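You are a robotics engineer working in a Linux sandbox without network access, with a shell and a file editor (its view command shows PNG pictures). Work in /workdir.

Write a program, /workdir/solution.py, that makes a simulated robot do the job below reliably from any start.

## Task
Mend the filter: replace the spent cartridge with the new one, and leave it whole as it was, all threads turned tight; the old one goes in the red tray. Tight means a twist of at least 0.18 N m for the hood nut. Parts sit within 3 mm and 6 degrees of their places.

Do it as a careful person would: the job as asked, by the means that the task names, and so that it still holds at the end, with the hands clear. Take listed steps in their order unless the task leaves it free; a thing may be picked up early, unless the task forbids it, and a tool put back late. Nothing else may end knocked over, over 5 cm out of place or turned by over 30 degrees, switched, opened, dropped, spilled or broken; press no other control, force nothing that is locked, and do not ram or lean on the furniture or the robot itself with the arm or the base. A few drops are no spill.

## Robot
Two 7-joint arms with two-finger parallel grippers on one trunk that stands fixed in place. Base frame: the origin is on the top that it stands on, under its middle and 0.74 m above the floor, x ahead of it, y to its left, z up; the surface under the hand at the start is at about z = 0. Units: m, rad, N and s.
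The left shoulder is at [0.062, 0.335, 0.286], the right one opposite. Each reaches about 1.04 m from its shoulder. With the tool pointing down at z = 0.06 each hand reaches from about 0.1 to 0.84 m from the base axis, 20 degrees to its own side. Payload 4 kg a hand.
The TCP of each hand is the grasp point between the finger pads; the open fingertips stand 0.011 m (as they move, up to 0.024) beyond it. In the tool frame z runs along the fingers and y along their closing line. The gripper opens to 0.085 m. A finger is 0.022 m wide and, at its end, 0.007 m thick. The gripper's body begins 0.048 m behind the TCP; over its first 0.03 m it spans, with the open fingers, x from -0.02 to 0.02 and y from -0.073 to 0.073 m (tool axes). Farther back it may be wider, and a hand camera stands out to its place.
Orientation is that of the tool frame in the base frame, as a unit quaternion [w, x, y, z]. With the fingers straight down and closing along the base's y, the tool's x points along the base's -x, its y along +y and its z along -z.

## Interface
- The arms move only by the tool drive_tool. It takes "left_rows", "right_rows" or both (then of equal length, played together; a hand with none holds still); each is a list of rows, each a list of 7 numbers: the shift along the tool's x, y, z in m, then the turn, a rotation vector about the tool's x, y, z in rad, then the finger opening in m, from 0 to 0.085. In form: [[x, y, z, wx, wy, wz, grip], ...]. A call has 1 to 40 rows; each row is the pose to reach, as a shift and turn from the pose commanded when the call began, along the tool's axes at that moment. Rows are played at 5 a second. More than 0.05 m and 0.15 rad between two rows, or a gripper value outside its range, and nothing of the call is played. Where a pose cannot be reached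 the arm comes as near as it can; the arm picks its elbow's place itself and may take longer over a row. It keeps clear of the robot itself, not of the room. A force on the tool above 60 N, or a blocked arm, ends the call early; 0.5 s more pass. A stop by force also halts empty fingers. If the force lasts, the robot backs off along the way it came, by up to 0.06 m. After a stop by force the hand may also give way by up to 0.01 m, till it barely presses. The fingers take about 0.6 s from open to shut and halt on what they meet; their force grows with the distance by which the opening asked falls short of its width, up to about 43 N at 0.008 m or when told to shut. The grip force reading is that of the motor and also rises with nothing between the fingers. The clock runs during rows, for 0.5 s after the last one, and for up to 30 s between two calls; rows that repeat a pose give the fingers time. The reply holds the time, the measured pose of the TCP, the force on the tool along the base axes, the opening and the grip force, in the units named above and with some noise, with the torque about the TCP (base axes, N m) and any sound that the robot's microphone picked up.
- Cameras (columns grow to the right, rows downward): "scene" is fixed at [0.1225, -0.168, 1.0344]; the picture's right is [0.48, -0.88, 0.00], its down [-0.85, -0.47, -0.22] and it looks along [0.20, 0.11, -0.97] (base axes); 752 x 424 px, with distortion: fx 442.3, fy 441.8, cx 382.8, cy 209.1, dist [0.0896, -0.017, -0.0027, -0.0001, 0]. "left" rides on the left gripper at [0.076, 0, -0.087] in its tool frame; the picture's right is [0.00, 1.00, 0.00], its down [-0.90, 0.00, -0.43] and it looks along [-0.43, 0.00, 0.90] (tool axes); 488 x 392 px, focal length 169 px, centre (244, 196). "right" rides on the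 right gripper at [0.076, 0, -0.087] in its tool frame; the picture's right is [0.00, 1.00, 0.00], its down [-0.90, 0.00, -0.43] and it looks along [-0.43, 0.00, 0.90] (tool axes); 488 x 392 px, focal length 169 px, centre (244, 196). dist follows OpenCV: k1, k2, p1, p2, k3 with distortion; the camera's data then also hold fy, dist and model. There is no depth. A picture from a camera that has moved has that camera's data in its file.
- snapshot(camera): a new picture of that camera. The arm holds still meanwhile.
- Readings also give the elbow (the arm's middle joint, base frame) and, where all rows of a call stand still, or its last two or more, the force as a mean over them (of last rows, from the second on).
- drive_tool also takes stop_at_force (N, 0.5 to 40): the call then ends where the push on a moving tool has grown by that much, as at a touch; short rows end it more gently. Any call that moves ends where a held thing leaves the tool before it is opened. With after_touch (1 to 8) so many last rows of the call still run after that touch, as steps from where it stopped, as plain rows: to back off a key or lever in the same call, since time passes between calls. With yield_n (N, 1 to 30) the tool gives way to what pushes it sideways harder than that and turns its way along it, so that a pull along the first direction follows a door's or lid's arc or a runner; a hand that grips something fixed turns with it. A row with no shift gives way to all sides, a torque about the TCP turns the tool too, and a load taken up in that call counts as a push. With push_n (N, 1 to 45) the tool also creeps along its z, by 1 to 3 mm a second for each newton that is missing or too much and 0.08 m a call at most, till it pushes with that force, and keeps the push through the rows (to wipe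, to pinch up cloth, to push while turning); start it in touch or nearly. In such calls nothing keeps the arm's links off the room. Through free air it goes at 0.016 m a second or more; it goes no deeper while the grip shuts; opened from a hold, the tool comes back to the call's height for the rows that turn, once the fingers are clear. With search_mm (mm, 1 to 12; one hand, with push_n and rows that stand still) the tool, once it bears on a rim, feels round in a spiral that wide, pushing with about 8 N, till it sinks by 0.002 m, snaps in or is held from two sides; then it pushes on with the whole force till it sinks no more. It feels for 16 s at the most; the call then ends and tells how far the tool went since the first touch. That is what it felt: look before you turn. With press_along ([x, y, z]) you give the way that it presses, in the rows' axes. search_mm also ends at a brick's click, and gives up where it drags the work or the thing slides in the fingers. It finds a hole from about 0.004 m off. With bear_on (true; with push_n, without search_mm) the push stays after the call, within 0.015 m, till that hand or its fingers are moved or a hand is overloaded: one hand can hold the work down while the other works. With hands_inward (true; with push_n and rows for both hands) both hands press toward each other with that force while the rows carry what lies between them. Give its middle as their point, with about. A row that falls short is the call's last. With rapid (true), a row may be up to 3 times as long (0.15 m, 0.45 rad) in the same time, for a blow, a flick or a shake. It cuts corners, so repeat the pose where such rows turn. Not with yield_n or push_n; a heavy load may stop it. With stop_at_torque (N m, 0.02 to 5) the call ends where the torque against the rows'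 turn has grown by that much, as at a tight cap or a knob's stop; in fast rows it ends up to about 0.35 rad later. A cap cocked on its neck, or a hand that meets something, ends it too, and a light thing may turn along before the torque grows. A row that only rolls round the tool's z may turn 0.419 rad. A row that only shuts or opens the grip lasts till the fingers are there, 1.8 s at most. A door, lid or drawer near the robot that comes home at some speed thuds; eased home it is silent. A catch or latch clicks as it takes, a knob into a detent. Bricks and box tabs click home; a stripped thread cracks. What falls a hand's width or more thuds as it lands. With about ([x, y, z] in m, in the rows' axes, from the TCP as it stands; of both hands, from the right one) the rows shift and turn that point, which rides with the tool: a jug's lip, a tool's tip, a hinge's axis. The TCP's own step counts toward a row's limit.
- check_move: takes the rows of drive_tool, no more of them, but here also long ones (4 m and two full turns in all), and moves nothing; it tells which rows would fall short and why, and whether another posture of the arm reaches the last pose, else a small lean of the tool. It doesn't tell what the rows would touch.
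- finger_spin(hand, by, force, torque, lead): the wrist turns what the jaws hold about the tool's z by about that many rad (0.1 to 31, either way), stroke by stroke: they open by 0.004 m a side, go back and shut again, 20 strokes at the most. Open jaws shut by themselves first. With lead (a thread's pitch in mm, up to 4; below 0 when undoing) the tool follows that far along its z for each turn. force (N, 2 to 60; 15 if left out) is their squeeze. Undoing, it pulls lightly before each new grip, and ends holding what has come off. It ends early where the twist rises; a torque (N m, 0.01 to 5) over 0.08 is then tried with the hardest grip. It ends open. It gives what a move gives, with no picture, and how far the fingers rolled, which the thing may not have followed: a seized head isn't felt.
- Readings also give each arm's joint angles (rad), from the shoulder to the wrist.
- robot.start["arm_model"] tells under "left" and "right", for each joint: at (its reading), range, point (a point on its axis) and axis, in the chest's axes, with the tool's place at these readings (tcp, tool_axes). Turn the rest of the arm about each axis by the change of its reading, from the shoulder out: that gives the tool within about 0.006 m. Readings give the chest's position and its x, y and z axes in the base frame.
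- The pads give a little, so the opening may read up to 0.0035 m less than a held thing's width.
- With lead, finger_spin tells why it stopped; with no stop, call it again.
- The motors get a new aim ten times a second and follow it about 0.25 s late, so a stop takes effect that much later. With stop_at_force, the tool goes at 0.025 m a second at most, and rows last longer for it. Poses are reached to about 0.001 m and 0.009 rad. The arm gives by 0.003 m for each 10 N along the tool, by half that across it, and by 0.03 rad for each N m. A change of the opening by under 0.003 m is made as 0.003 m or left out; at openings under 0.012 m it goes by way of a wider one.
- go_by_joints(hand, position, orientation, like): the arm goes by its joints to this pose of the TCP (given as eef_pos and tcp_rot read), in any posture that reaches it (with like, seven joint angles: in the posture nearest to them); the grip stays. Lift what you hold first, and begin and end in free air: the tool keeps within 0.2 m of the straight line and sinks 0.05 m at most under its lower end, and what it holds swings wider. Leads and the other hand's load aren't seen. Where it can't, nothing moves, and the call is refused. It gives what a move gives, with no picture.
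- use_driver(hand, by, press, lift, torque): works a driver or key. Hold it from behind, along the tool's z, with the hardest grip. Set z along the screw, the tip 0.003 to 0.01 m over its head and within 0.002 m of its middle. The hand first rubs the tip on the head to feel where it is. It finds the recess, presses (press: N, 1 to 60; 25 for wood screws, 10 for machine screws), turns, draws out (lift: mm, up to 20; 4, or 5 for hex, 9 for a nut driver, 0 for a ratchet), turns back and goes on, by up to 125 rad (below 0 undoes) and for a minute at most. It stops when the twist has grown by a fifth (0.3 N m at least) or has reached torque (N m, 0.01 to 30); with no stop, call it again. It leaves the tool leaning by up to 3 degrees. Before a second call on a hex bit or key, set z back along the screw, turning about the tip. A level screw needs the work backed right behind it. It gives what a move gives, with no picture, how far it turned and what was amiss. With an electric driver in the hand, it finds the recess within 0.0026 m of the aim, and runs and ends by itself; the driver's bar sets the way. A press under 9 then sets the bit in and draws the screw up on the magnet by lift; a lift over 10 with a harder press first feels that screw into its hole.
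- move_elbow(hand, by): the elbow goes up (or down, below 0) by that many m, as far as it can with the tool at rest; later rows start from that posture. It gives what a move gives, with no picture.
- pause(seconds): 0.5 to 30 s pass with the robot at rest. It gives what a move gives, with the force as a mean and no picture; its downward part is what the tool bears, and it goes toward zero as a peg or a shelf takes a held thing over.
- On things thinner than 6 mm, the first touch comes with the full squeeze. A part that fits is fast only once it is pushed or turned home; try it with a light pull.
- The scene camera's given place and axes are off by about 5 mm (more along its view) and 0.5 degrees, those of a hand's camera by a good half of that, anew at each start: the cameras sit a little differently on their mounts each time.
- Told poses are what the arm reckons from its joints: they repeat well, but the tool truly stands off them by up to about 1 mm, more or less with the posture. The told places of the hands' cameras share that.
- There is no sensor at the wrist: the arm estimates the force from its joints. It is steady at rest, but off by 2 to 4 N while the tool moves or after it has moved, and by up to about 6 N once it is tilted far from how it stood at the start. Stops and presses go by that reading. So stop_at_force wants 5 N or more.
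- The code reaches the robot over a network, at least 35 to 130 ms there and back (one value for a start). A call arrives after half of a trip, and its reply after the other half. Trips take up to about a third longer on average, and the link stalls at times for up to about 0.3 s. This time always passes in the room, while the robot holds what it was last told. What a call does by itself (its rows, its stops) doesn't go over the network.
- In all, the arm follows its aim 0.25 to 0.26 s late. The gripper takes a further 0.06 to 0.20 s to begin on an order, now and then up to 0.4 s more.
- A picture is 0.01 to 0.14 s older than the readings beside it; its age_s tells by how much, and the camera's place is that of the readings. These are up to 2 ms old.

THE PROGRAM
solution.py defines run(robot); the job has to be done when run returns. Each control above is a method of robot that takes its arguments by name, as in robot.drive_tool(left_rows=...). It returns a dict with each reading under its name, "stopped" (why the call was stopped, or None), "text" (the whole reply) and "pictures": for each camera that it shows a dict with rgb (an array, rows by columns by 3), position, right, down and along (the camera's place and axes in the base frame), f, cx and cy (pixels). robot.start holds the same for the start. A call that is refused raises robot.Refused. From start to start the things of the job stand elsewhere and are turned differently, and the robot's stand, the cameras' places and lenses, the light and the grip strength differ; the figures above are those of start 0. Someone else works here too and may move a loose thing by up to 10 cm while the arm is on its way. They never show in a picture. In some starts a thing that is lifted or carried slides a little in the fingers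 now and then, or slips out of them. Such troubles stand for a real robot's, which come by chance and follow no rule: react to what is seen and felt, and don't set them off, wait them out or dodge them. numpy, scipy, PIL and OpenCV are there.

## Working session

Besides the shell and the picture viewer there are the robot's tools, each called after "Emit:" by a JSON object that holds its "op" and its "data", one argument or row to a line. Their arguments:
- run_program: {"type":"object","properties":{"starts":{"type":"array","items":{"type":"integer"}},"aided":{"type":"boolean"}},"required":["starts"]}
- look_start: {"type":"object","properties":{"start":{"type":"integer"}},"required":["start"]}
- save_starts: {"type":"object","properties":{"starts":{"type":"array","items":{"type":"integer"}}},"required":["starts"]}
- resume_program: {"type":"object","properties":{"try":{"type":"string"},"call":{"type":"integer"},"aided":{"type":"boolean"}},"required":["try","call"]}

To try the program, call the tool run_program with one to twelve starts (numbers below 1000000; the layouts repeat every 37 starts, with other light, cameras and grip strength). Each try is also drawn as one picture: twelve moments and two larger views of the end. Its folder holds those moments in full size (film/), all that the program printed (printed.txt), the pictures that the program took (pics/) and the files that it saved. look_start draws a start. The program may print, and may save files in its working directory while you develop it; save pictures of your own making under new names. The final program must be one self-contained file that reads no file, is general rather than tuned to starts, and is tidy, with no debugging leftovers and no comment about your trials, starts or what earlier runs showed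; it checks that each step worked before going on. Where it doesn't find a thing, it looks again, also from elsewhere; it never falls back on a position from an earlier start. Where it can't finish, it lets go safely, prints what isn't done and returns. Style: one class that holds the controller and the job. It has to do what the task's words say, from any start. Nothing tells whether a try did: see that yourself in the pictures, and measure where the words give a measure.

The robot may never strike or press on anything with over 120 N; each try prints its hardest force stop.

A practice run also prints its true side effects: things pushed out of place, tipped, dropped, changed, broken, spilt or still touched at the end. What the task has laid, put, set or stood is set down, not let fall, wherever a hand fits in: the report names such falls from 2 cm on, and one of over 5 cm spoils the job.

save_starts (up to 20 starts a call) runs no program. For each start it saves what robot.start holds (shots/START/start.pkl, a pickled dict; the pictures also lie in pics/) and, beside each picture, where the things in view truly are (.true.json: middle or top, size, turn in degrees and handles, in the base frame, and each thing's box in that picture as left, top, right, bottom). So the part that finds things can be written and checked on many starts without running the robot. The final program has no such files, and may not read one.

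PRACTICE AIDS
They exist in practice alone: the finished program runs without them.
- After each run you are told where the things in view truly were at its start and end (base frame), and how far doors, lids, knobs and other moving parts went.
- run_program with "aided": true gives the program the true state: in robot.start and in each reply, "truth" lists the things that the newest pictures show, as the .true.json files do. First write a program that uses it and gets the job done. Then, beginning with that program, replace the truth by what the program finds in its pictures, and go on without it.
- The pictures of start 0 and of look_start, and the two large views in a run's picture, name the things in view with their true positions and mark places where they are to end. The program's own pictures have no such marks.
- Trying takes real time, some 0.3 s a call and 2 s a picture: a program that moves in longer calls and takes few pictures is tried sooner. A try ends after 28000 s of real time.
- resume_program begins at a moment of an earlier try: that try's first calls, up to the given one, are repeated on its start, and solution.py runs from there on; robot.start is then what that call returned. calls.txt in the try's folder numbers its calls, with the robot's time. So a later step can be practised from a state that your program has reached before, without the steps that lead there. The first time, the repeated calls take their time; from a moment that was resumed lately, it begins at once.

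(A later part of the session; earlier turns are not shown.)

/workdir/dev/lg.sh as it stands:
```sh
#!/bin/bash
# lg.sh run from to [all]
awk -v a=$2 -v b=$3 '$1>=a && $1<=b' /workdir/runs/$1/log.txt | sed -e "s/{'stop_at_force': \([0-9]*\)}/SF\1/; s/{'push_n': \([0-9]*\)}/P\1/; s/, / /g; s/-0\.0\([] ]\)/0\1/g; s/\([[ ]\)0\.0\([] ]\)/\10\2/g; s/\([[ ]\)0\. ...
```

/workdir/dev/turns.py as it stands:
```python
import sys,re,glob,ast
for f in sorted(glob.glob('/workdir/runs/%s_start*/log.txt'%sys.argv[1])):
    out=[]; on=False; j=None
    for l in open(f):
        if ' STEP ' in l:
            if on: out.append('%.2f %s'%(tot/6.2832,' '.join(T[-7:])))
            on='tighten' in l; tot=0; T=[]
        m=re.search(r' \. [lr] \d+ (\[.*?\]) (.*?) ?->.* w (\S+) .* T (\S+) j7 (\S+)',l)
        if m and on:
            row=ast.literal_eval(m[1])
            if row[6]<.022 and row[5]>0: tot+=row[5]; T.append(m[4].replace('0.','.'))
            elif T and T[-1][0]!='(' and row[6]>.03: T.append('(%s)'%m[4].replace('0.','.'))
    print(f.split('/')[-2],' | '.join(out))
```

Emit:
{"op": "run_program", "data": {
  "starts": [6,17,19,20,21,22,23,24,25,26,27,28],
  "aided": true
}}

```text
start 6: the program ran to its end; ended at 818 s after 520 calls; force stops 0; side effects: none; picture: runs/027_start6/film.png
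truly, at the start (base frame, m): filter tub middle [0.232, -0.045, 0.033], turned -124.0 degrees; new cartridge middle [0.4, -0.032, 0.028], turned 6.0 degrees; fan hood middle [0.232, -0.045, 0.066], turned -124.0 degrees; hood nut middle [0.264, 0.004, 0.072], turned -124.0 degrees; hood nut middle [0.2, -0.093, 0.072], turned -124.0 degrees; red tray top [0.367, 0.153, 0.004], turned -58.0 degrees; fume filter leaflet middle [0.586, 0.058, 0.133], turned -85.0 degrees; scrap tray middle [0.367, 0.153, 0.013], turned -58.0 degrees; extruder cover middle [0.39, -0.395, 0.007], turned -84.0 degrees; extruder body middle [0.38, -0.495, 0.011], turned -98.0 degrees; tension lever middle [0.27, -0.429, 0.007], turned -80.0 degrees
truly, at the end (base frame, m): filter tub middle [0.23, -0.036, 0.033], turned -124.0 degrees; fan hood middle [0.23, -0.036, 0.066], turned -124.0 degrees; hood nut middle [0.262, 0.012, 0.072], turned -99.0 degrees; hood nut middle [0.197, -0.085, 0.072], turned 71.0 degrees; spent cartridge middle [0.369, 0.151, 0.032], turned -146.0 degrees; red tray top [0.368, 0.153, 0.004], turned -58.0 degrees; scrap tray middle [0.368, 0.153, 0.013], turned -58.0 degrees; pivot bush middle [0.28, -0.52, 0.008], turned -90.0 degrees; extruder body middle [0.38, -0.495, 0.011], turned -98.0 degrees; tension lever middle [0.27, -0.429, 0.007], turned -80.0 degrees; extruder cover middle [0.39, -0.395, 0.007], turned -84.0 degrees; fume filter leaflet middle [0.586, 0.058, 0.133], turned -85.0 degrees; feed knob middle [0.355, -0.73, 0.007], turned 90.0 degrees; idler bearing middle [0.28, -0.74, 0.004], turned -90.0 degrees; extruder leaflet middle [0.609, -0.63, 0.133], turned -90.0 degrees
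A nut is tight; the twist on it read 0.47 N m.
A nut is tight; the twist on it read 0.22 N m.
The filter is mended.

start 17: the program ran to its end; ended at 1223 s after 858 calls; force stops 0; side effects: none; picture: runs/027_start17/film.png
truly, at the start (base frame, m): filter tub middle [0.41, -0.122, 0.033], turned -123.0 degrees; new cartridge middle [0.256, 0.034, 0.028], turned 50.0 degrees; fan hood middle [0.41, -0.122, 0.066], turned -123.0 degrees; hood nut middle [0.442, -0.074, 0.072], turned -123.0 degrees; hood nut middle [0.379, -0.171, 0.072], turned -123.0 degrees; red tray top [0.413, 0.154, 0.004], turned 86.0 degrees; fume filter leaflet middle [0.617, 0.047, 0.133], turned -92.0 degrees; scrap tray middle [0.413, 0.154, 0.013], turned 86.0 degrees; extruder cover middle [0.39, -0.395, 0.007], turned -84.0 degrees; extruder body middle [0.38, -0.495, 0.011], turned -98.0 degrees; tension lever middle [0.27, -0.429, 0.007], turned -80.0 degrees; pivot bush middle [0.28, -0.52, 0.008], turned -90.0 degrees; extruder leaflet middle [0.609, -0.63, 0.133], turned -90.0 degrees
truly, at the end (base frame, m): filter tub middle [0.384, -0.116, 0.033], turned -130.0 degrees; fan hood middle [0.384, -0.117, 0.066], turned -131.0 degrees; hood nut middle [0.421, -0.072, 0.072], turned 76.0 degrees; hood nut middle [0.314, -0.038, 0.021], turned 53.0 degrees; spent cartridge middle [0.416, 0.155, 0.032], turned -95.0 degrees; red tray top [0.413, 0.154, 0.004], turned 86.0 degrees; scrap tray middle [0.413, 0.154, 0.013], turned 86.0 degrees; fume filter leaflet middle [0.617, 0.047, 0.133], turned -92.0 degrees; pivot bush middle [0.28, -0.52, 0.008], turned -90.0 degrees; tension lever middle [0.27, -0.429, 0.007], turned -80.0 degrees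; extruder body middle [0.38, -0.495, 0.011], turned -98.0 degrees; extruder cover middle [0.39, -0.395, 0.007], turned -84.0 degrees; feed knob middle [0.355, -0.73, 0.007], turned 90.0 degrees; idler bearing middle [0.28, -0.74, 0.004], turned -90.0 degrees; extruder leaflet middle [0.609, -0.63, 0.133], turned -90.0 degrees; drive gear middle [0.28, -0.8, 0.007], turned 90.0 degrees
A nut is tight; the twist on it read 0.43 N m.
While trying to put the second nut on: the nut doesn't go into its place
While trying to put the second nut on: the nut doesn't go into its place
While trying to put the second nut on: the nut doesn't go into its place
While trying to put the second nut on: the nut doesn't go into its place
While trying to put the second nut on: the nut doesn't go into its place
While trying to put the second nut on: the nut doesn't go into its place
While trying to put the second nut on: the nut doesn't go into its place
While trying to put the second nut on: the nut doesn't go into its place
Not done: put the second nut on; tighten the second nut; set the filter straight; check the result

start 19: the program ran to its end; ended at 807 s after 502 calls; force stops 0; side effects: none; picture: runs/027_start19/film.png
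truly, at the start (base frame, m): filter tub middle [0.328, -0.012, 0.033], turned -115.0 degrees; new cartridge middle [0.312, -0.186, 0.028], turned -89.0 degrees; fan hood middle [0.328, -0.012, 0.066], turned -115.0 degrees; hood nut middle [0.352, 0.041, 0.072], turned -115.0 degrees; hood nut middle [0.304, -0.065, 0.072], turned -115.0 degrees; red tray top [0.346, 0.234, 0.004], turned -63.0 degrees; fume filter leaflet middle [0.576, -0.069, 0.133], turned -88.0 degrees; scrap tray middle [0.346, 0.234, 0.013], turned -63.0 degrees; extruder cover middle [0.39, -0.395, 0.007], turned -84.0 degrees; tension lever middle [0.27, -0.429, 0.007], turned -80.0 degrees; extruder body middle [0.38, -0.495, 0.011], turned -98.0 degrees
truly, at the end (base frame, m): filter tub middle [0.333, -0.013, 0.033], turned -115.0 degrees; fan hood middle [0.333, -0.012, 0.066], turned -115.0 degrees; hood nut middle [0.358, 0.04, 0.072], turned 50.0 degrees; hood nut middle [0.309, -0.065, 0.072], turned 65.0 degrees; spent cartridge middle [0.347, 0.231, 0.032], turned -153.0 degrees; red tray top [0.346, 0.234, 0.004], turned -63.0 degrees; fume filter leaflet middle [0.576, -0.069, 0.133], turned -88.0 degrees; scrap tray middle [0.346, 0.234, 0.013], turned -63.0 degrees; pivot bush middle [0.28, -0.52, 0.008], turned -90.0 degrees; tension lever middle [0.27, -0.429, 0.007], turned -80.0 degrees; extruder body middle [0.38, -0.495, 0.011], turned -98.0 degrees; idler bearing middle [0.28, -0.74, 0.004], turned -90.0 degrees; extruder cover middle [0.39, -0.395, 0.007], turned -84.0 degrees; feed knob middle [0.355, -0.73, 0.007], turned 90.0 degrees; drive gear middle [0.28, -0.8, 0.007], turned 90.0 degrees; cap screw middle [0.395, -0.8, 0.022], turned 90.0 degrees
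A nut is tight; the twist on it read 0.32 N m.
A nut is tight; the twist on it read 0.33 N m.
The filter is mended.

start 20: the program ran to its end; ended at 1235 s after 830 calls; force stops 0; side effects: none; picture: runs/027_start20/film.png
truly, at the start (base frame, m): filter tub middle [0.387, 0.072, 0.033], turned -126.0 degrees; new cartridge middle [0.255, -0.128, 0.028], turned 43.0 degrees; fan hood middle [0.387, 0.072, 0.066], turned -126.0 degrees; hood nut middle [0.421, 0.119, 0.072], turned -126.0 degrees; hood nut middle [0.353, 0.025, 0.072], turned -126.0 degrees; red tray top [0.168, 0.039, 0.004], turned -73.0 degrees; fume filter leaflet middle [0.614, 0.092, 0.133], turned -94.0 degrees; extruder cover middle [0.39, -0.295, 0.007], turned -84.0 degrees; tension lever middle [0.27, -0.329, 0.007], turned -80.0 degrees; extruder body middle [0.38, -0.395, 0.011], turned -98.0 degrees; pivot bush middle [0.28, -0.42, 0.008], turned -90.0 degrees
truly, at the end (base frame, m): filter tub middle [0.391, 0.071, 0.033], turned -126.0 degrees; fan hood middle [0.39, 0.071, 0.066], turned -126.0 degrees; hood nut middle [0.425, 0.118, 0.072], turned -84.0 degrees; hood nut middle [0.357, 0.024, 0.072], turned 98.0 degrees; spent cartridge middle [0.17, 0.037, 0.032], turned -162.0 degrees; fume filter leaflet middle [0.614, 0.092, 0.133], turned -94.0 degrees; scrap tray middle [0.168, 0.039, 0.013], turned -73.0 degrees; pivot bush middle [0.28, -0.42, 0.008], turned -90.0 degrees; extruder body middle [0.38, -0.395, 0.011], turned -98.0 degrees; tension lever middle [0.27, -0.329, 0.007], turned -80.0 degrees; feed knob middle [0.355, -0.63, 0.007], turned 90.0 degrees; idler bearing middle [0.28, -0.64, 0.004], turned -90.0 degrees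; extruder leaflet middle [0.609, -0.53, 0.133], turned -90.0 degrees; hex screwdriver middle [0.393, -0.781, 0.076], turned -90.0 degrees; extruder cover middle [0.39, -0.295, 0.007], turned -84.0 degrees; cap screw middle [0.395, -0.7, 0.022], turned 90.0 degrees
While trying to put the hood on: the hood has been moved
A nut is tight; the twist on it read 0.53 N m.
While trying to put the second nut on: the nut doesn't go into its place
While trying to put the second nut on: the nut doesn't go into its place
While trying to put the second nut on: the nut doesn't go into its place
While trying to put the second nut on: the nut doesn't go into its place
While trying to put the second nut on: the nut doesn't go into its place
A nut is tight; the twist on it read 0.56 N m.
The filter is mended.

start 21: the program ran to its end; ended at 892 s after 527 calls; force stops 0; side effects: none; picture: runs/027_start21/film.png
truly, at the start (base frame, m): filter tub middle [0.365, -0.089, 0.033], turned -111.0 degrees; new cartridge middle [0.177, -0.134, 0.028], turned 121.0 degrees; fan hood middle [0.365, -0.089, 0.066], turned -111.0 degrees; hood nut middle [0.386, -0.035, 0.072], turned -111.0 degrees; hood nut middle [0.344, -0.143, 0.072], turned -111.0 degrees; red tray top [0.396, 0.093, 0.004], turned -57.0 degrees; extruder cover middle [0.39, -0.495, 0.007], turned -84.0 degrees; fume filter leaflet middle [0.613, -0.091, 0.133], turned -92.0 degrees; tension lever middle [0.27, -0.529, 0.007], turned -80.0 degrees; scrap tray middle [0.396, 0.093, 0.013], turned -57.0 degrees; extruder body middle [0.38, -0.595, 0.011], turned -98.0 degrees; pivot bush middle [0.28, -0.62, 0.008], turned -90.0 degrees
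truly, at the end (base frame, m): filter tub middle [0.359, -0.082, 0.033], turned -113.0 degrees; fan hood middle [0.36, -0.083, 0.066], turned -113.0 degrees; hood nut middle [0.382, -0.029, 0.072], turned -89.0 degrees; hood nut middle [0.337, -0.135, 0.072], turned 63.0 degrees; spent cartridge middle [0.398, 0.092, 0.032], turned -143.0 degrees; red tray top [0.396, 0.093, 0.004], turned -57.0 degrees; scrap tray middle [0.396, 0.093, 0.013], turned -57.0 degrees; fume filter leaflet middle [0.613, -0.091, 0.133], turned -92.0 degrees; pivot bush middle [0.28, -0.62, 0.008], turned -90.0 degrees; tension lever middle [0.27, -0.529, 0.007], turned -80.0 degrees; extruder body middle [0.38, -0.595, 0.011], turned -98.0 degrees; extruder cover middle [0.39, -0.495, 0.007], turned -84.0 degrees
A nut is tight; the twist on it read 0.37 N m.
A nut is tight; the twist on it read 0.34 N m.
The filter is mended.

start 22: the program ran to its end; ended at 779 s after 490 calls; force stops 0; side effects: none; picture: runs/027_start22/film.png
truly, at the start (base frame, m): filter tub middle [0.298, 0.019, 0.033], turned -71.0 degrees; new cartridge middle [0.332, -0.176, 0.028], turned 138.0 degrees; fan hood middle [0.298, 0.019, 0.066], turned -71.0 degrees; hood nut middle [0.279, 0.074, 0.072], turned -71.0 degrees; hood nut middle [0.318, -0.036, 0.072], turned -71.0 degrees; red tray top [0.333, 0.223, 0.004], turned -96.0 degrees; fume filter leaflet middle [0.593, 0.061, 0.133], turned -98.0 degrees; scrap tray middle [0.333, 0.223, 0.013], turned -96.0 degrees; extruder cover middle [0.39, -0.395, 0.007], turned -84.0 degrees; tension lever middle [0.27, -0.429, 0.007], turned -80.0 degrees
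truly, at the end (base frame, m): filter tub middle [0.291, 0.022, 0.033], turned -61.0 degrees; fan hood middle [0.29, 0.021, 0.066], turned -61.0 degrees; hood nut middle [0.262, 0.072, 0.072], turned 82.0 degrees; hood nut middle [0.319, -0.029, 0.072], turned 74.0 degrees; spent cartridge middle [0.335, 0.224, 0.032], turned -6.0 degrees; red tray top [0.333, 0.223, 0.004], turned -96.0 degrees; scrap tray middle [0.333, 0.223, 0.013], turned -96.0 degrees; fume filter leaflet middle [0.593, 0.061, 0.133], turned -98.0 degrees; pivot bush middle [0.28, -0.52, 0.008], turned -90.0 degrees; extruder body middle [0.38, -0.495, 0.011], turned -98.0 degrees; tension lever middle [0.27, -0.429, 0.007], turned -80.0 degrees; extruder cover middle [0.39, -0.395, 0.007], turned -84.0 degrees; feed knob middle [0.355, -0.73, 0.007], turned 90.0 degrees; idler bearing middle [0.28, -0.74, 0.004], turned -90.0 degrees; extruder leaflet middle [0.609, -0.63, 0.133], turned -90.0 degrees; drive gear middle [0.28, -0.8, 0.007], turned 90.0 degrees
A nut is tight; the twist on it read 0.35 N m.
A nut is tight; the twist on it read 0.47 N m.
The filter is mended.

start 23: the program ran to its end; ended at 1256 s after 720 calls; force stops 0; side effects: none; picture: runs/027_start23/film.png
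truly, at the start (base frame, m): filter tub middle [0.358, 0.072, 0.033], turned -112.0 degrees; new cartridge middle [0.317, -0.202, 0.028], turned 50.0 degrees; fan hood middle [0.358, 0.072, 0.066], turned -112.0 degrees; hood nut middle [0.38, 0.126, 0.072], turned -112.0 degrees; hood nut middle [0.336, 0.018, 0.072], turned -112.0 degrees; red tray top [0.358, 0.243, 0.004], turned -99.0 degrees; fume filter leaflet middle [0.57, 0.083, 0.133], turned -88.0 degrees; scrap tray middle [0.358, 0.243, 0.013], turned -99.0 degrees; extruder cover middle [0.34, -0.345, 0.007], turned -84.0 degrees; tension lever middle [0.22, -0.379, 0.007], turned -80.0 degrees; extruder body middle [0.33, -0.445, 0.011], turned -98.0 degrees
truly, at the end (base frame, m): filter tub middle [0.342, 0.077, 0.033], turned -113.0 degrees; fan hood middle [0.343, 0.076, 0.066], turned -113.0 degrees; hood nut middle [0.364, 0.13, 0.072], turned 88.0 degrees; hood nut middle [0.32, 0.023, 0.072], turned 9.0 degrees; spent cartridge middle [0.361, 0.243, 0.032], turned -98.0 degrees; red tray top [0.358, 0.243, 0.004], turned -99.0 degrees; fume filter leaflet middle [0.57, 0.083, 0.133], turned -88.0 degrees; scrap tray middle [0.358, 0.243, 0.013], turned -99.0 degrees
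While trying to put the new cartridge in: the new cartridge has been moved
While trying to put the hood on: the hood slipped out of the fingers
While trying to put the first nut on: the nut no longer stands where it stood
While trying to put the first nut on: the nut doesn't go into its place
A nut is tight; the twist on it read 0.31 N m.
A nut is tight; the twist on it read 0.45 N m.
The filter is mended.

start 24: the program ran to its end; ended at 921 s after 559 calls; force stops 0; side effects: none; picture: runs/027_start24/film.png
truly, at the start (base frame, m): filter tub middle [0.403, 0.01, 0.033], turned -72.0 degrees; new cartridge middle [0.39, -0.125, 0.028], turned -51.0 degrees; fan hood middle [0.403, 0.01, 0.066], turned -72.0 degrees; hood nut middle [0.385, 0.065, 0.072], turned -72.0 degrees; hood nut middle [0.421, -0.045, 0.072], turned -72.0 degrees; red tray top [0.213, -0.096, 0.004], turned -22.0 degrees; fume filter leaflet middle [0.605, 0.009, 0.133], turned -93.0 degrees; scrap tray middle [0.213, -0.096, 0.013], turned -22.0 degrees; extruder cover middle [0.39, -0.395, 0.007], turned -84.0 degrees; tension lever middle [0.27, -0.429, 0.007], turned -80.0 degrees
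truly, at the end (base frame, m): filter tub middle [0.412, 0.006, 0.033], turned -75.0 degrees; fan hood middle [0.413, 0.006, 0.066], turned -74.0 degrees; hood nut middle [0.397, 0.062, 0.073], turned 107.0 degrees; hood nut middle [0.428, -0.05, 0.072], turned 168.0 degrees; spent cartridge middle [0.215, -0.098, 0.032], turned -112.0 degrees; red tray top [0.213, -0.097, 0.004], turned -22.0 degrees; fume filter leaflet middle [0.605, 0.009, 0.133], turned -93.0 degrees; scrap tray middle [0.213, -0.097, 0.013], turned -22.0 degrees; pivot bush middle [0.28, -0.52, 0.008], turned -90.0 degrees; tension lever middle [0.27, -0.429, 0.007], turned -80.0 degrees; extruder body middle [0.38, -0.495, 0.011], turned -98.0 degrees; idler bearing middle [0.28, -0.74, 0.004], turned -90.0 degrees; feed knob middle [0.355, -0.73, 0.007], turned 90.0 degrees; extruder cover middle [0.39, -0.395, 0.007], turned -84.0 degrees; drive gear middle [0.28, -0.8, 0.007], turned 90.0 degrees; hex screwdriver middle [0.393, -0.881, 0.076], turned -90.0 degrees
While trying to put the first nut on: the nut isn't seen where it should be
While trying to put the first nut on: the nut no longer stands where it stood
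A nut is tight; the twist on it read 0.20 N m.
A nut is tight; the twist on it read 0.35 N m.
The filter is mended.

start 25: the program ran to its end; ended at 817 s after 507 calls; force stops 0; side effects: none; picture: runs/027_start25/film.png
truly, at the start (base frame, m): filter tub middle [0.232, -0.084, 0.033], turned -126.0 degrees; new cartridge middle [0.378, -0.126, 0.028], turned 89.0 degrees; fan hood middle [0.232, -0.084, 0.066], turned -126.0 degrees; hood nut middle [0.265, -0.037, 0.072], turned -126.0 degrees; hood nut middle [0.198, -0.132, 0.072], turned -126.0 degrees; red tray top [0.356, 0.122, 0.004], turned -62.0 degrees; fume filter leaflet middle [0.583, -0.153, 0.133], turned -94.0 degrees; extruder cover middle [0.39, -0.495, 0.007], turned -84.0 degrees; scrap tray middle [0.356, 0.122, 0.013], turned -62.0 degrees; extruder body middle [0.38, -0.595, 0.011], turned -98.0 degrees; tension lever middle [0.27, -0.529, 0.007], turned -80.0 degrees; extruder leaflet middle [0.609, -0.73, 0.133], turned -90.0 degrees; pivot bush middle [0.28, -0.62, 0.008], turned -90.0 degrees
truly, at the end (base frame, m): filter tub middle [0.217, -0.082, 0.033], turned -122.0 degrees; fan hood middle [0.217, -0.082, 0.066], turned -122.0 degrees; hood nut middle [0.248, -0.033, 0.072], turned -98.0 degrees; hood nut middle [0.187, -0.131, 0.072], turned 56.0 degrees; spent cartridge middle [0.359, 0.119, 0.032], turned -151.0 degrees; red tray top [0.356, 0.122, 0.004], turned -62.0 degrees; scrap tray middle [0.356, 0.122, 0.013], turned -62.0 degrees; tension lever middle [0.27, -0.529, 0.007], turned -80.0 degrees; extruder cover middle [0.39, -0.495, 0.007], turned -84.0 degrees; extruder body middle [0.38, -0.595, 0.011], turned -98.0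 degrees; pivot bush middle [0.28, -0.62, 0.008], turned -90.0 degrees; fume filter leaflet middle [0.583, -0.153, 0.133], turned -94.0 degrees
A nut is tight; the twist on it read 0.33 N m.
A nut is tight; the twist on it read 0.33 N m.
The filter is mended.

start 26: the program ran to its end; ended at 836 s after 535 calls; force stops 0; side effects: none; picture: runs/027_start26/film.png
truly, at the start (base frame, m): filter tub middle [0.266, -0.091, 0.033], turned -105.0 degrees; new cartridge middle [0.255, -0.22, 0.028], turned 14.0 degrees; fan hood middle [0.266, -0.091, 0.066], turned -105.0 degrees; hood nut middle [0.281, -0.035, 0.072], turned -105.0 degrees; hood nut middle [0.251, -0.147, 0.072], turned -105.0 degrees; red tray top [0.305, 0.193, 0.004], turned -65.0 degrees; fume filter leaflet middle [0.541, -0.032, 0.133], turned -82.0 degrees; scrap tray middle [0.305, 0.193, 0.013], turned -65.0 degrees; extruder cover middle [0.34, -0.445, 0.007], turned -84.0 degrees; tension lever middle [0.22, -0.479, 0.007], turned -80.0 degrees; extruder body middle [0.33, -0.545, 0.011], turned -98.0 degrees; pivot bush middle [0.23, -0.57, 0.008], turned -90.0 degrees
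truly, at the end (base frame, m): filter tub middle [0.272, -0.086, 0.033], turned -107.0 degrees; fan hood middle [0.272, -0.086, 0.066], turned -107.0 degrees; hood nut middle [0.289, -0.03, 0.072], turned 68.0 degrees; hood nut middle [0.256, -0.141, 0.072], turned 62.0 degrees; spent cartridge middle [0.308, 0.194, 0.032], turned -66.0 degrees; red tray top [0.305, 0.193, 0.004], turned -65.0 degrees; fume filter leaflet middle [0.541, -0.032, 0.133], turned -82.0 degrees; scrap tray middle [0.305, 0.193, 0.013], turned -65.0 degrees; pivot bush middle [0.23, -0.57, 0.008], turned -90.0 degrees; tension lever middle [0.22, -0.479, 0.007], turned -80.0 degrees; extruder body middle [0.33, -0.545, 0.011], turned -98.0 degrees; extruder cover middle [0.34, -0.445, 0.007], turned -84.0 degrees; feed knob middle [0.305, -0.78, 0.007], turned 90.0 degrees; idler bearing middle [0.23, -0.79, 0.004], turned -90.0 degrees; extruder leaflet middle [0.559, -0.68, 0.133], turned -90.0 degrees; drive gear middle [0.23, -0.85, 0.007], turned 90.0 degrees
A nut is tight; the twist on it read 0.45 N m.
A nut is tight; the twist on it read 0.01 N m.
The filter is mended.

start 27: the program ran to its end; ended at 859 s after 520 calls; force stops 0; side effects: none; picture: runs/027_start27/film.png
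truly, at the start (base frame, m): filter tub middle [0.248, -0.102, 0.033], turned -89.0 degrees; new cartridge middle [0.348, -0.197, 0.028], turned 93.0 degrees; fan hood middle [0.248, -0.102, 0.066], turned -89.0 degrees; hood nut middle [0.247, -0.044, 0.072], turned -89.0 degrees; hood nut middle [0.249, -0.16, 0.072], turned -89.0 degrees; red tray top [0.349, 0.141, 0.004], turned -57.0 degrees; fume filter leaflet middle [0.61, -0.167, 0.133], turned -88.0 degrees; scrap tray middle [0.349, 0.141, 0.013], turned -57.0 degrees; extruder cover middle [0.39, -0.495, 0.007], turned -84.0 degrees; tension lever middle [0.27, -0.529, 0.007], turned -80.0 degrees; extruder body middle [0.38, -0.595, 0.011], turned -98.0 degrees
truly, at the end (base frame, m): filter tub middle [0.248, -0.105, 0.033], turned -93.0 degrees; fan hood middle [0.247, -0.104, 0.066], turned -93.0 degrees; hood nut middle [0.251, -0.047, 0.072], turned 51.0 degrees; hood nut middle [0.245, -0.163, 0.072], turned 65.0 degrees; spent cartridge middle [0.352, 0.142, 0.032], turned -59.0 degrees; red tray top [0.349, 0.141, 0.004], turned -57.0 degrees; scrap tray middle [0.349, 0.141, 0.013], turned -57.0 degrees; tension lever middle [0.27, -0.529, 0.007], turned -80.0 degrees; pivot bush middle [0.28, -0.62, 0.008], turned -90.0 degrees; extruder body middle [0.38, -0.595, 0.011], turned -98.0 degrees; extruder cover middle [0.39, -0.495, 0.007], turned -84.0 degrees; fume filter leaflet middle [0.61, -0.167, 0.133], turned -88.0 degrees
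While trying to put the new cartridge in: the new cartridge slipped out of the fingers
A nut is tight; the twist on it read 0.34 N m.
A nut is tight; the twist on it read 0.34 N m.
The filter is mended.

start 28: the program ran to its end; ended at 789 s after 483 calls; force stops 0; side effects: none; picture: runs/027_start28/film.png
truly, at the start (base frame, m): filter tub middle [0.193, 0.019, 0.033], turned -93.0 degrees; new cartridge middle [0.214, -0.192, 0.028], turned 56.0 degrees; fan hood middle [0.193, 0.019, 0.066], turned -93.0 degrees; hood nut middle [0.195, 0.077, 0.072], turned -93.0 degrees; hood nut middle [0.19, -0.039, 0.072], turned -93.0 degrees; red tray top [0.321, 0.212, 0.004], turned -88.0 degrees; fume filter leaflet middle [0.55, -0.001, 0.133], turned -83.0 degrees; scrap tray middle [0.321, 0.212, 0.013], turned -88.0 degrees; extruder cover middle [0.34, -0.345, 0.007], turned -84.0 degrees; tension lever middle [0.22, -0.379, 0.007], turned -80.0 degrees; extruder body middle [0.33, -0.445, 0.011], turned -98.0 degrees
truly, at the end (base frame, m): filter tub middle [0.193, 0.016, 0.033], turned -91.0 degrees; fan hood middle [0.193, 0.016, 0.066], turned -91.0 degrees; hood nut middle [0.194, 0.074, 0.072], turned 83.0 degrees; hood nut middle [0.191, -0.042, 0.072], turned 49.0 degrees; spent cartridge middle [0.322, 0.215, 0.032], turned 2.0 degrees; red tray top [0.321, 0.212, 0.004], turned -88.0 degrees; scrap tray middle [0.321, 0.212, 0.013], turned -88.0 degrees; extruder body middle [0.33, -0.445, 0.011], turned -98.0 degrees; fume filter leaflet middle [0.55, -0.001, 0.133], turned -83.0 degrees; tension lever middle [0.22, -0.379, 0.007], turned -80.0 degrees; feed knob middle [0.305, -0.68, 0.007], turned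 90.0 degrees; extruder leaflet middle [0.559, -0.58, 0.133], turned -90.0 degrees; idler bearing middle [0.23, -0.69, 0.004], turned -90.0 degrees; extruder cover middle [0.34, -0.345, 0.007], turned -84.0 degrees; hex screwdriver middle [0.343, -0.831, 0.076], turned -90.0 degrees; drive gear middle [0.23, -0.75, 0.007], turned 90.0 degrees
A nut is tight; the twist on it read 0.41 N m.
A nut is tight; the twist on it read 0.31 N m.
The filter is mended.
```

```bash
cd /workdir && python dev/turns.py 027; n=$(grep "STEP put the second nut on" runs/027_start17/log.txt | cut -d' ' -f1); W=180 dev/lg.sh 027_start17 $n $((n+45)) all | sed 's/@.*//'
```

```text
027_start17 6.45 (.11) .27 (.14) .14 .13 .5 (.07)
027_start19 6.15 .03 (.04) .11 .25 .2 .45 (.13) | 6.15 .1 .25 (.0) .0 .17 .46 (.13)
027_start20 6.22 -.31 .08 -.04 .06 -.17 .25 (-.28) | 6.29 .12 .07 .08 .31 (.09) .54 (-.02)
027_start21 6.15 (.18) -.24 -.24 -.03 .09 .1 (-.27) | 6.15 -.1 .22 (.01) -.19 .05 .26 (-.08)
027_start22 6.22 -.04 .2 .23 .09 -.04 .45 (.1) | 6.09 .05 .01 .17 .11 .23 .42 (-.05)
027_start23 6.12 -.07 .01 (.02) .03 .15 .35 (.04) | 6.09 -.02 .06 .11 (-.14) .14 .29 (-.16)
027_start24 6.35 -.11 .35 (.08) -.07 .2 .23 (.03) | 6.05 -.09 -.03 .13 .2 (-.06) .33 (-.02)
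027_start25 6.22 .04 .15 (-.07) .19 (-.08) .17 (-.16) | 6.15 -.21 -.12 .11 .0 -.1 .24 (-.09)
027_start26 6.25 .25 .23 .47 (.19) -.04 .61 (.16) | 6.25 .58 (.29) .27 .52 (.31) .19 (.18)
027_start27 6.12 -.02 .08 (.03) .04 .15 .37 (.03) | 6.09 .04 .14 .24 (-.04) .14 .34 (.0)
027_start28 6.12 .24 .24 (.19) .36 .39 .6 (.19) | 6.05 .2 .21 .34 .21 (.05) .53 (.22)
027_start6 6.19 (-.13) -.07 -.14 -.08 -.05 .14 (-.33) | 6.19 -.05 (-.27) .1 .19 (-.01) .05 (-.17)
421 686.2 . l 2 [.0005 .0009 -.0086 -.001 -.0071 -.0081 .0378] -> [.4213 -.0725 .1397] w .0381 g 0 F [.5 .2 -.4] T -.21 j7 -1.086 
421 686.2 STEP put the second nut on 
422 689.8 . l 15 [.0041 -.11 -.0006 .0061 -.0036 1.945 .0378] -> [.3376 -.0004 .1396] w .0381 g 0 F [1.3 1.0 -.4] T -.02 j7 .658 
423 689.8 spot 0 True [.84] nut [337.7 .4 20.5] -60.6 tilt0.0 f0.80 ERR [-.3 .4 -.5] yaw 65.0 tilt 0 
424 693.0 . l 12 [-.0002 .0001 .0541 .0022 .0001 .003 .0378] SF10 -> [.3378 -.0004 .0852] w .0381 g .1 F [1.2 -1.5 -.9] T .2 j7 .738 
425 693.0 gauge nut [338.0 0 20.5] -60.8 tilt0.0 f0.78 ERR [0 0 -.5] yaw 65.0 tilt 0 
426 695.3 . l 8 [.0005 -.0003 .0349 .0022 .0001 .0048 .0378] SF10 -> [.3376 -.0007 .0504] w .0381 g .1 F [1.0 .8 -1.3] T .18 j7 .787 
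427 695.3 gauge nut [337.9 .3 20.5] -61.0 tilt0.0 f0.92 ERR [-.1 .3 -.5] yaw 65.0 tilt 0 
428 696.4 . l 2 [-.0004 .0002 .0001 .001 -.0006 .004 .0378] -> [.3378 -.0005 .0506] w .0381 g .1 F [1.7 .8 -1.4] T .14 j7 .785 
429 697.5 . l 1 [0 0 0 0 0 0 .016] -> [.3378 -.0005 .0507] w .0257 g 28.5 F [1.6 .7 -1.3] T .15 j7 .785 
430 697.5 gauge nut [338.1 .6 20.5] -61.0 tilt0.0 f0.82 ERR [.1 .6 -.5] yaw 64.0 tilt 0 
431 700.4 . l 11 [-.0001 -.0001 -.1133 0 0 0 .016] -> [.3378 -.0005 .164] w .024 g 23.9 F [1.1 1.9 -1.7] T -.17 j7 .635 
432 702.2 . l 6 [.0735 .0976 -.0001 -.0012 .0005 -.3571 .016] -> [.2873 -.1121 .1637] w .024 g 24.2 F [.7 1.6 -.8] T .04 j7 .099 
433 702.2 hold nut [286.5 -111.0 133.0] -40.7 tilt0.6 f0.88 ERR [-.5 1.0 -1.0] yaw 70.0 tilt 0 
433 702.2 gauge 
433 702.2 spot 0 True [.87] tub [382.9 -115.6 33.0] -130.4 tilt0.0 f0.51 ERR [-.1 .4 0] yaw -131.0 tilt 0 
434 704.3 . l 4 [.0757 -.0009 -.0006 .003 .0077 -.0024 .016] -> [.3452 -.1609 .1641] w .024 g 24.3 F [-.4 .7 .2] T -.06 j7 .073 
435 704.3 hold nut [344.8 -159.1 133.2] -40.3 tilt0.1 f0.86 ERR [-.2 .9 -.8] yaw 71.0 tilt 1 
435 704.3 gauge tub [383.2 -115.8 33.0] -130.5 tilt0.0 f0.52 ERR [.2 .2 0] yaw -131.0 tilt 0 | hood [383.4 -116.0 66.0] 49.5 tilt0.0 f0.67 ERR [-.6 1.0 0] yaw -131.0 tilt 0 
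436 706.3 . l 5 [.0005 .0005 .0408 -.0008 .0009 .0021 .016] -> [.3459 -.1612 .1235] w .024 g 24.4 F [-.6 .9 .3] T .03 j7 .108 
437 706.3 hold nut [345.2 -159.4 92.4] -40.3 tilt0.2 f0.83 ERR [-.8 1.6 -.6] yaw 71.0 tilt 1 
437 706.3 gauge tub [383.1 -115.6 33.0] -130.6 tilt0.0 f0.50 ERR [.1 .4 0] yaw -131.0 tilt 0 | hood [383.5 -115.9 66.0] 49.3 tilt0.0 f0.70 ERR [-.5 1.1 0] yaw -131.0 tilt 0 
438 707.7 . l 2 [-.0001 -.0002 .0029 -.0008 -.0001 .0027 .016] -> [.3458 -.161 .1204] w .024 g 24.2 F [-.7 1.6 -.2] T .12 j7 .117 
439 709.5 . l 10 [0 .0001 .018 -.0009 -.0001 -.001 .016] SF7 -> [.3457 -.1609 .1152] w .024 g 23.9 F [-.4 2.1 .1] T .15 j7 .117 STOP 6: the force on the tool changed by as much as 
439 709.5 bear False nut [-.4 .4 5.6] 
440 710.6 . l 3 [0 0 -.005 0 0 0 .016] -> [.3466 -.1616 .1207] w .024 g 24.3 F [.1 .3 -1.1] T -.09 j7 .113 
441 711.6 . l 2 [.0002 .0001 -.0032 -.0024 .0011 -.0033 .016] -> [.3464 -.1611 .1237] w .024 g 24.7 F [.8 .5 -.9] T -.16 j7 .112 
442 711.6 hold nut [345.7 -159.7 92.1] -40.3 tilt0.4 f0.83 ERR [-1.3 1.3 -1.9] yaw 71.0 tilt 1 
442 711.6 gauge tub [383.2 -115.9 33.0] -130.6 tilt0.0 f0.46 ERR [.2 .1 0] yaw -131.0 tilt 0 | hood [383.6 -116.2 66.0] 49.3 tilt0.0 f0.70 ERR [-.4 .8 0] yaw -131.0 tilt 0 
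443 713.0 . l 2 [.0002 .0002 .0025 .0015 -.0037 .0024 .016] -> [.3465 -.1611 .1213] w .024 g 24.5 F [.6 .4 .2] T -.03 j7 .113 
444 715.0 . l 11 [-.0001 .0002 .0181 .0016 -.0013 .0017 .016] SF7 -> [.3464 -.1607 .1155] w .024 g 23.9 F [.5 .4 1.1] T .11 j7 .115 STOP 7: the force on the tool changed by as much
444 715.0 bear False nut [.2 .8 5.4] 
445 716.1 . l 3 [0 0 -.005 0 0 0 .016] -> [.346 -.1621 .1208] w .024 g 24.4 F [.7 -.7 -1.0] T -.08 j7 .11 
446 717.1 . l 2 [.0002 .0004 -.0035 .0028 .0007 .0002 .016] -> [.3461 -.1621 .1242] w .024 g 24.2 F [-.1 -.5 -1.3] T -.11 j7 .106 
447 717.1 hold nut [344.9 -160.2 92.5] -40.7 tilt0.1 f0.88 ERR [-1.1 1.8 -1.5] yaw 70.0 tilt 0 
447 717.1 gauge tub [383.0 -115.7 33.0] -130.7 tilt0.0 f0.53 ERR [0 .3 0] yaw -131.0 tilt 0 | hood [383.4 -116.0 66.0] 49.2 tilt0.0 f0.70 ERR [-.6 1.0 0] yaw -131.0 tilt 0 
448 718.6 . l 2 [.0005 .0002 .0029 .0007 -.0002 .0001 .016] -> [.3463 -.1621 .1207] w .024 g 24.4 F [.5 -.5 -1.2] T .1 j7 .108 
449 720.4 . l 10 [0 0 .0179 .0008 .0001 .0001 .016] SF7 -> [.3463 -.1615 .116] w .024 g 25.1 F [-.1 .6 -.5] T .23 j7 .11 STOP 6: the force on the tool changed by as much as was ask
449 720.4 bear False nut [-.1 .7 5.8] 
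450 721.5 . l 3 [0 0 -.005 0 0 0 .016] -> [.3461 -.1625 .1212] w .024 g 24.4 F [.8 .4 -1.0] T 0 j7 .105 
451 722.5 . l 2 [0 -.0002 -.0031 .0014 .0007 .0002 .016] -> [.3464 -.1623 .1247] w .024 g 24.4 F [.4 .5 -1.6] T -.06 j7 .101 
452 722.5 hold nut [345.1 -160.3 92.8] -40.7 tilt0.2 f0.84 ERR [-.9 1.7 -1.2] yaw 70.0 tilt 0 
452 722.5 gauge tub [382.9 -115.7 33.0] -130.6 tilt0.0 f0.56 ERR [-.1 .3 0] yaw -131.0 tilt 0 | hood [383.3 -116.0 66.0] 49.3 tilt0.0 f0.76 ERR [-.7 1.0 0] yaw -131.0 tilt 0 
453 723.9 . l 2 [0 -.0007 .0029 .0007 -.0027 -.0002 .016] -> [.3467 -.1615 .1208] w .024 g 24.3 F [-.1 .1 0] T .15 j7 .098 
454 725.8 . l 10 [0 0 .0178 -.002 .0003 0 .016] SF7 -> [.3464 -.1611 .1153] w .024 g 24.4 F [.3 1.7 -.1] T .28 j7 .099 STOP 7: the force on the tool changed by as much as was asked
454 725.8 bear False nut [-.4 .2 4.9] 
455 727.0 . l 3 [0 0 -.005 0 0 0 .016] -> [.3477 -.162 .1202] w .024 g 24.2 F [1.1 .3 -1.6] T -.02 j7 .096 
456 728.0 . l 2 [-.0011 .0006 -.0042 -.0067 .0009 0 .016] -> [.346 -.1621 .1245] w .024 g 24.6 F [1.2 .2 -1.0] T -.09 j7 .098 
457 728.0 hold nut [344.6 -159.8 92.5] -40.7 tilt0.3 f0.79 ERR [-1.4 2.2 -1.5] yaw 71.0 tilt 0 
457 728.0 gauge tub [383.0 -115.6 33.0] -130.7 tilt0.0 f0.51 ERR [0 .4 0] yaw -131.0 tilt 0 | hood [383.4 -115.9 66.0] 49.2 tilt0.0 f0.72 ERR [-.6 1.1 0] yaw -131.0 tilt 0 
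458 729.4 . l 2 [0 .0003 .003 .0008 -.0031 .0009 .016] -> [.3456 -.1617 .1216] w .024 g 24.3 F [1.9 .5 -.3] T .15 j7 .099 
459 731.4 . l 11 [.0002 0 .018 .0008 -.0014 .0002 .016] SF7 -> [.3458 -.1615 .1152] w .024 g 24.6 F [1.4 1.9 -.2] T .14 j7 .101 STOP 7: the force on the tool changed by as much as 
460 732.7 . l 7 [.0006 .0003 .0117 .0008 -.0041 .0008 .016] SF7 -> [.3459 -.1617 .1154] w .024 g 24.7 F [1.6 1.8 .3] T .13 j7 .099 STOP 4: the force on the tool changed by as much 
460 732.7 bear False nut [-.2 .4 4.9] 
461 733.8 . l 3 [0 0 -.005 0 0 0 .016] -> [.3457 -.1618 .1207] w .024 g 24.2 F [1.9 1.6 -1.4] T -.03 j7 .096 
462 734.8 . l 2 [.0008 -.0003 -.004 .0022 -.0021 .0001 .016] -> [.3466 -.1622 .1245] w .024 g 24.5 F [1.3 1.3 -.6] T -.01 j7 .086 
463 734.8 hold nut [345.3 -159.8 92.6] -40.7 tilt0.3 f0.82 ERR [-.7 2.2 -1.4] yaw 71.0 tilt 0 
463 734.8 gauge tub [383.1 -115.6 33.0] -130.7 tilt0.0 f0.47 ERR [.1 .4 0] yaw -131.0 tilt 0 | hood [383.7 -116.0 66.0] 49.3 tilt0.0 f0.77 ERR [-.3 1.0 0] yaw -131.0 tilt 0 
464 736.2 . l 2 [.0004 -.0002 .003 -.0005 .0001 .0006 .016] -> [.3465 -.1622 .1214] w .024 g 23.8 F [1.6 1.4 -.1] T .18 j7 .087 
465 738.1 . l 10 [.0002 -.0001 .018 -.0006 .0012 -.0004 .016] SF7 -> [.3465 -.1617 .1157] w .024 g 24.3 F [.1 3.0 -.1] T .18 j7 .089 STOP 6: the force on the tool changed by as muc
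465 738.1 bear False nut [-.6 .4 5.2] 
466 739.2 . l 3 [0 0 -.005 0 0 0 .016] -> [.3472 -.1627 .1211] w .024 g 24.1 F [.2 1.8 -.7] T -.11 j7 .086 
466 739.2 TROUBLE the nut doesn't go into its place ['put_on'] 
```

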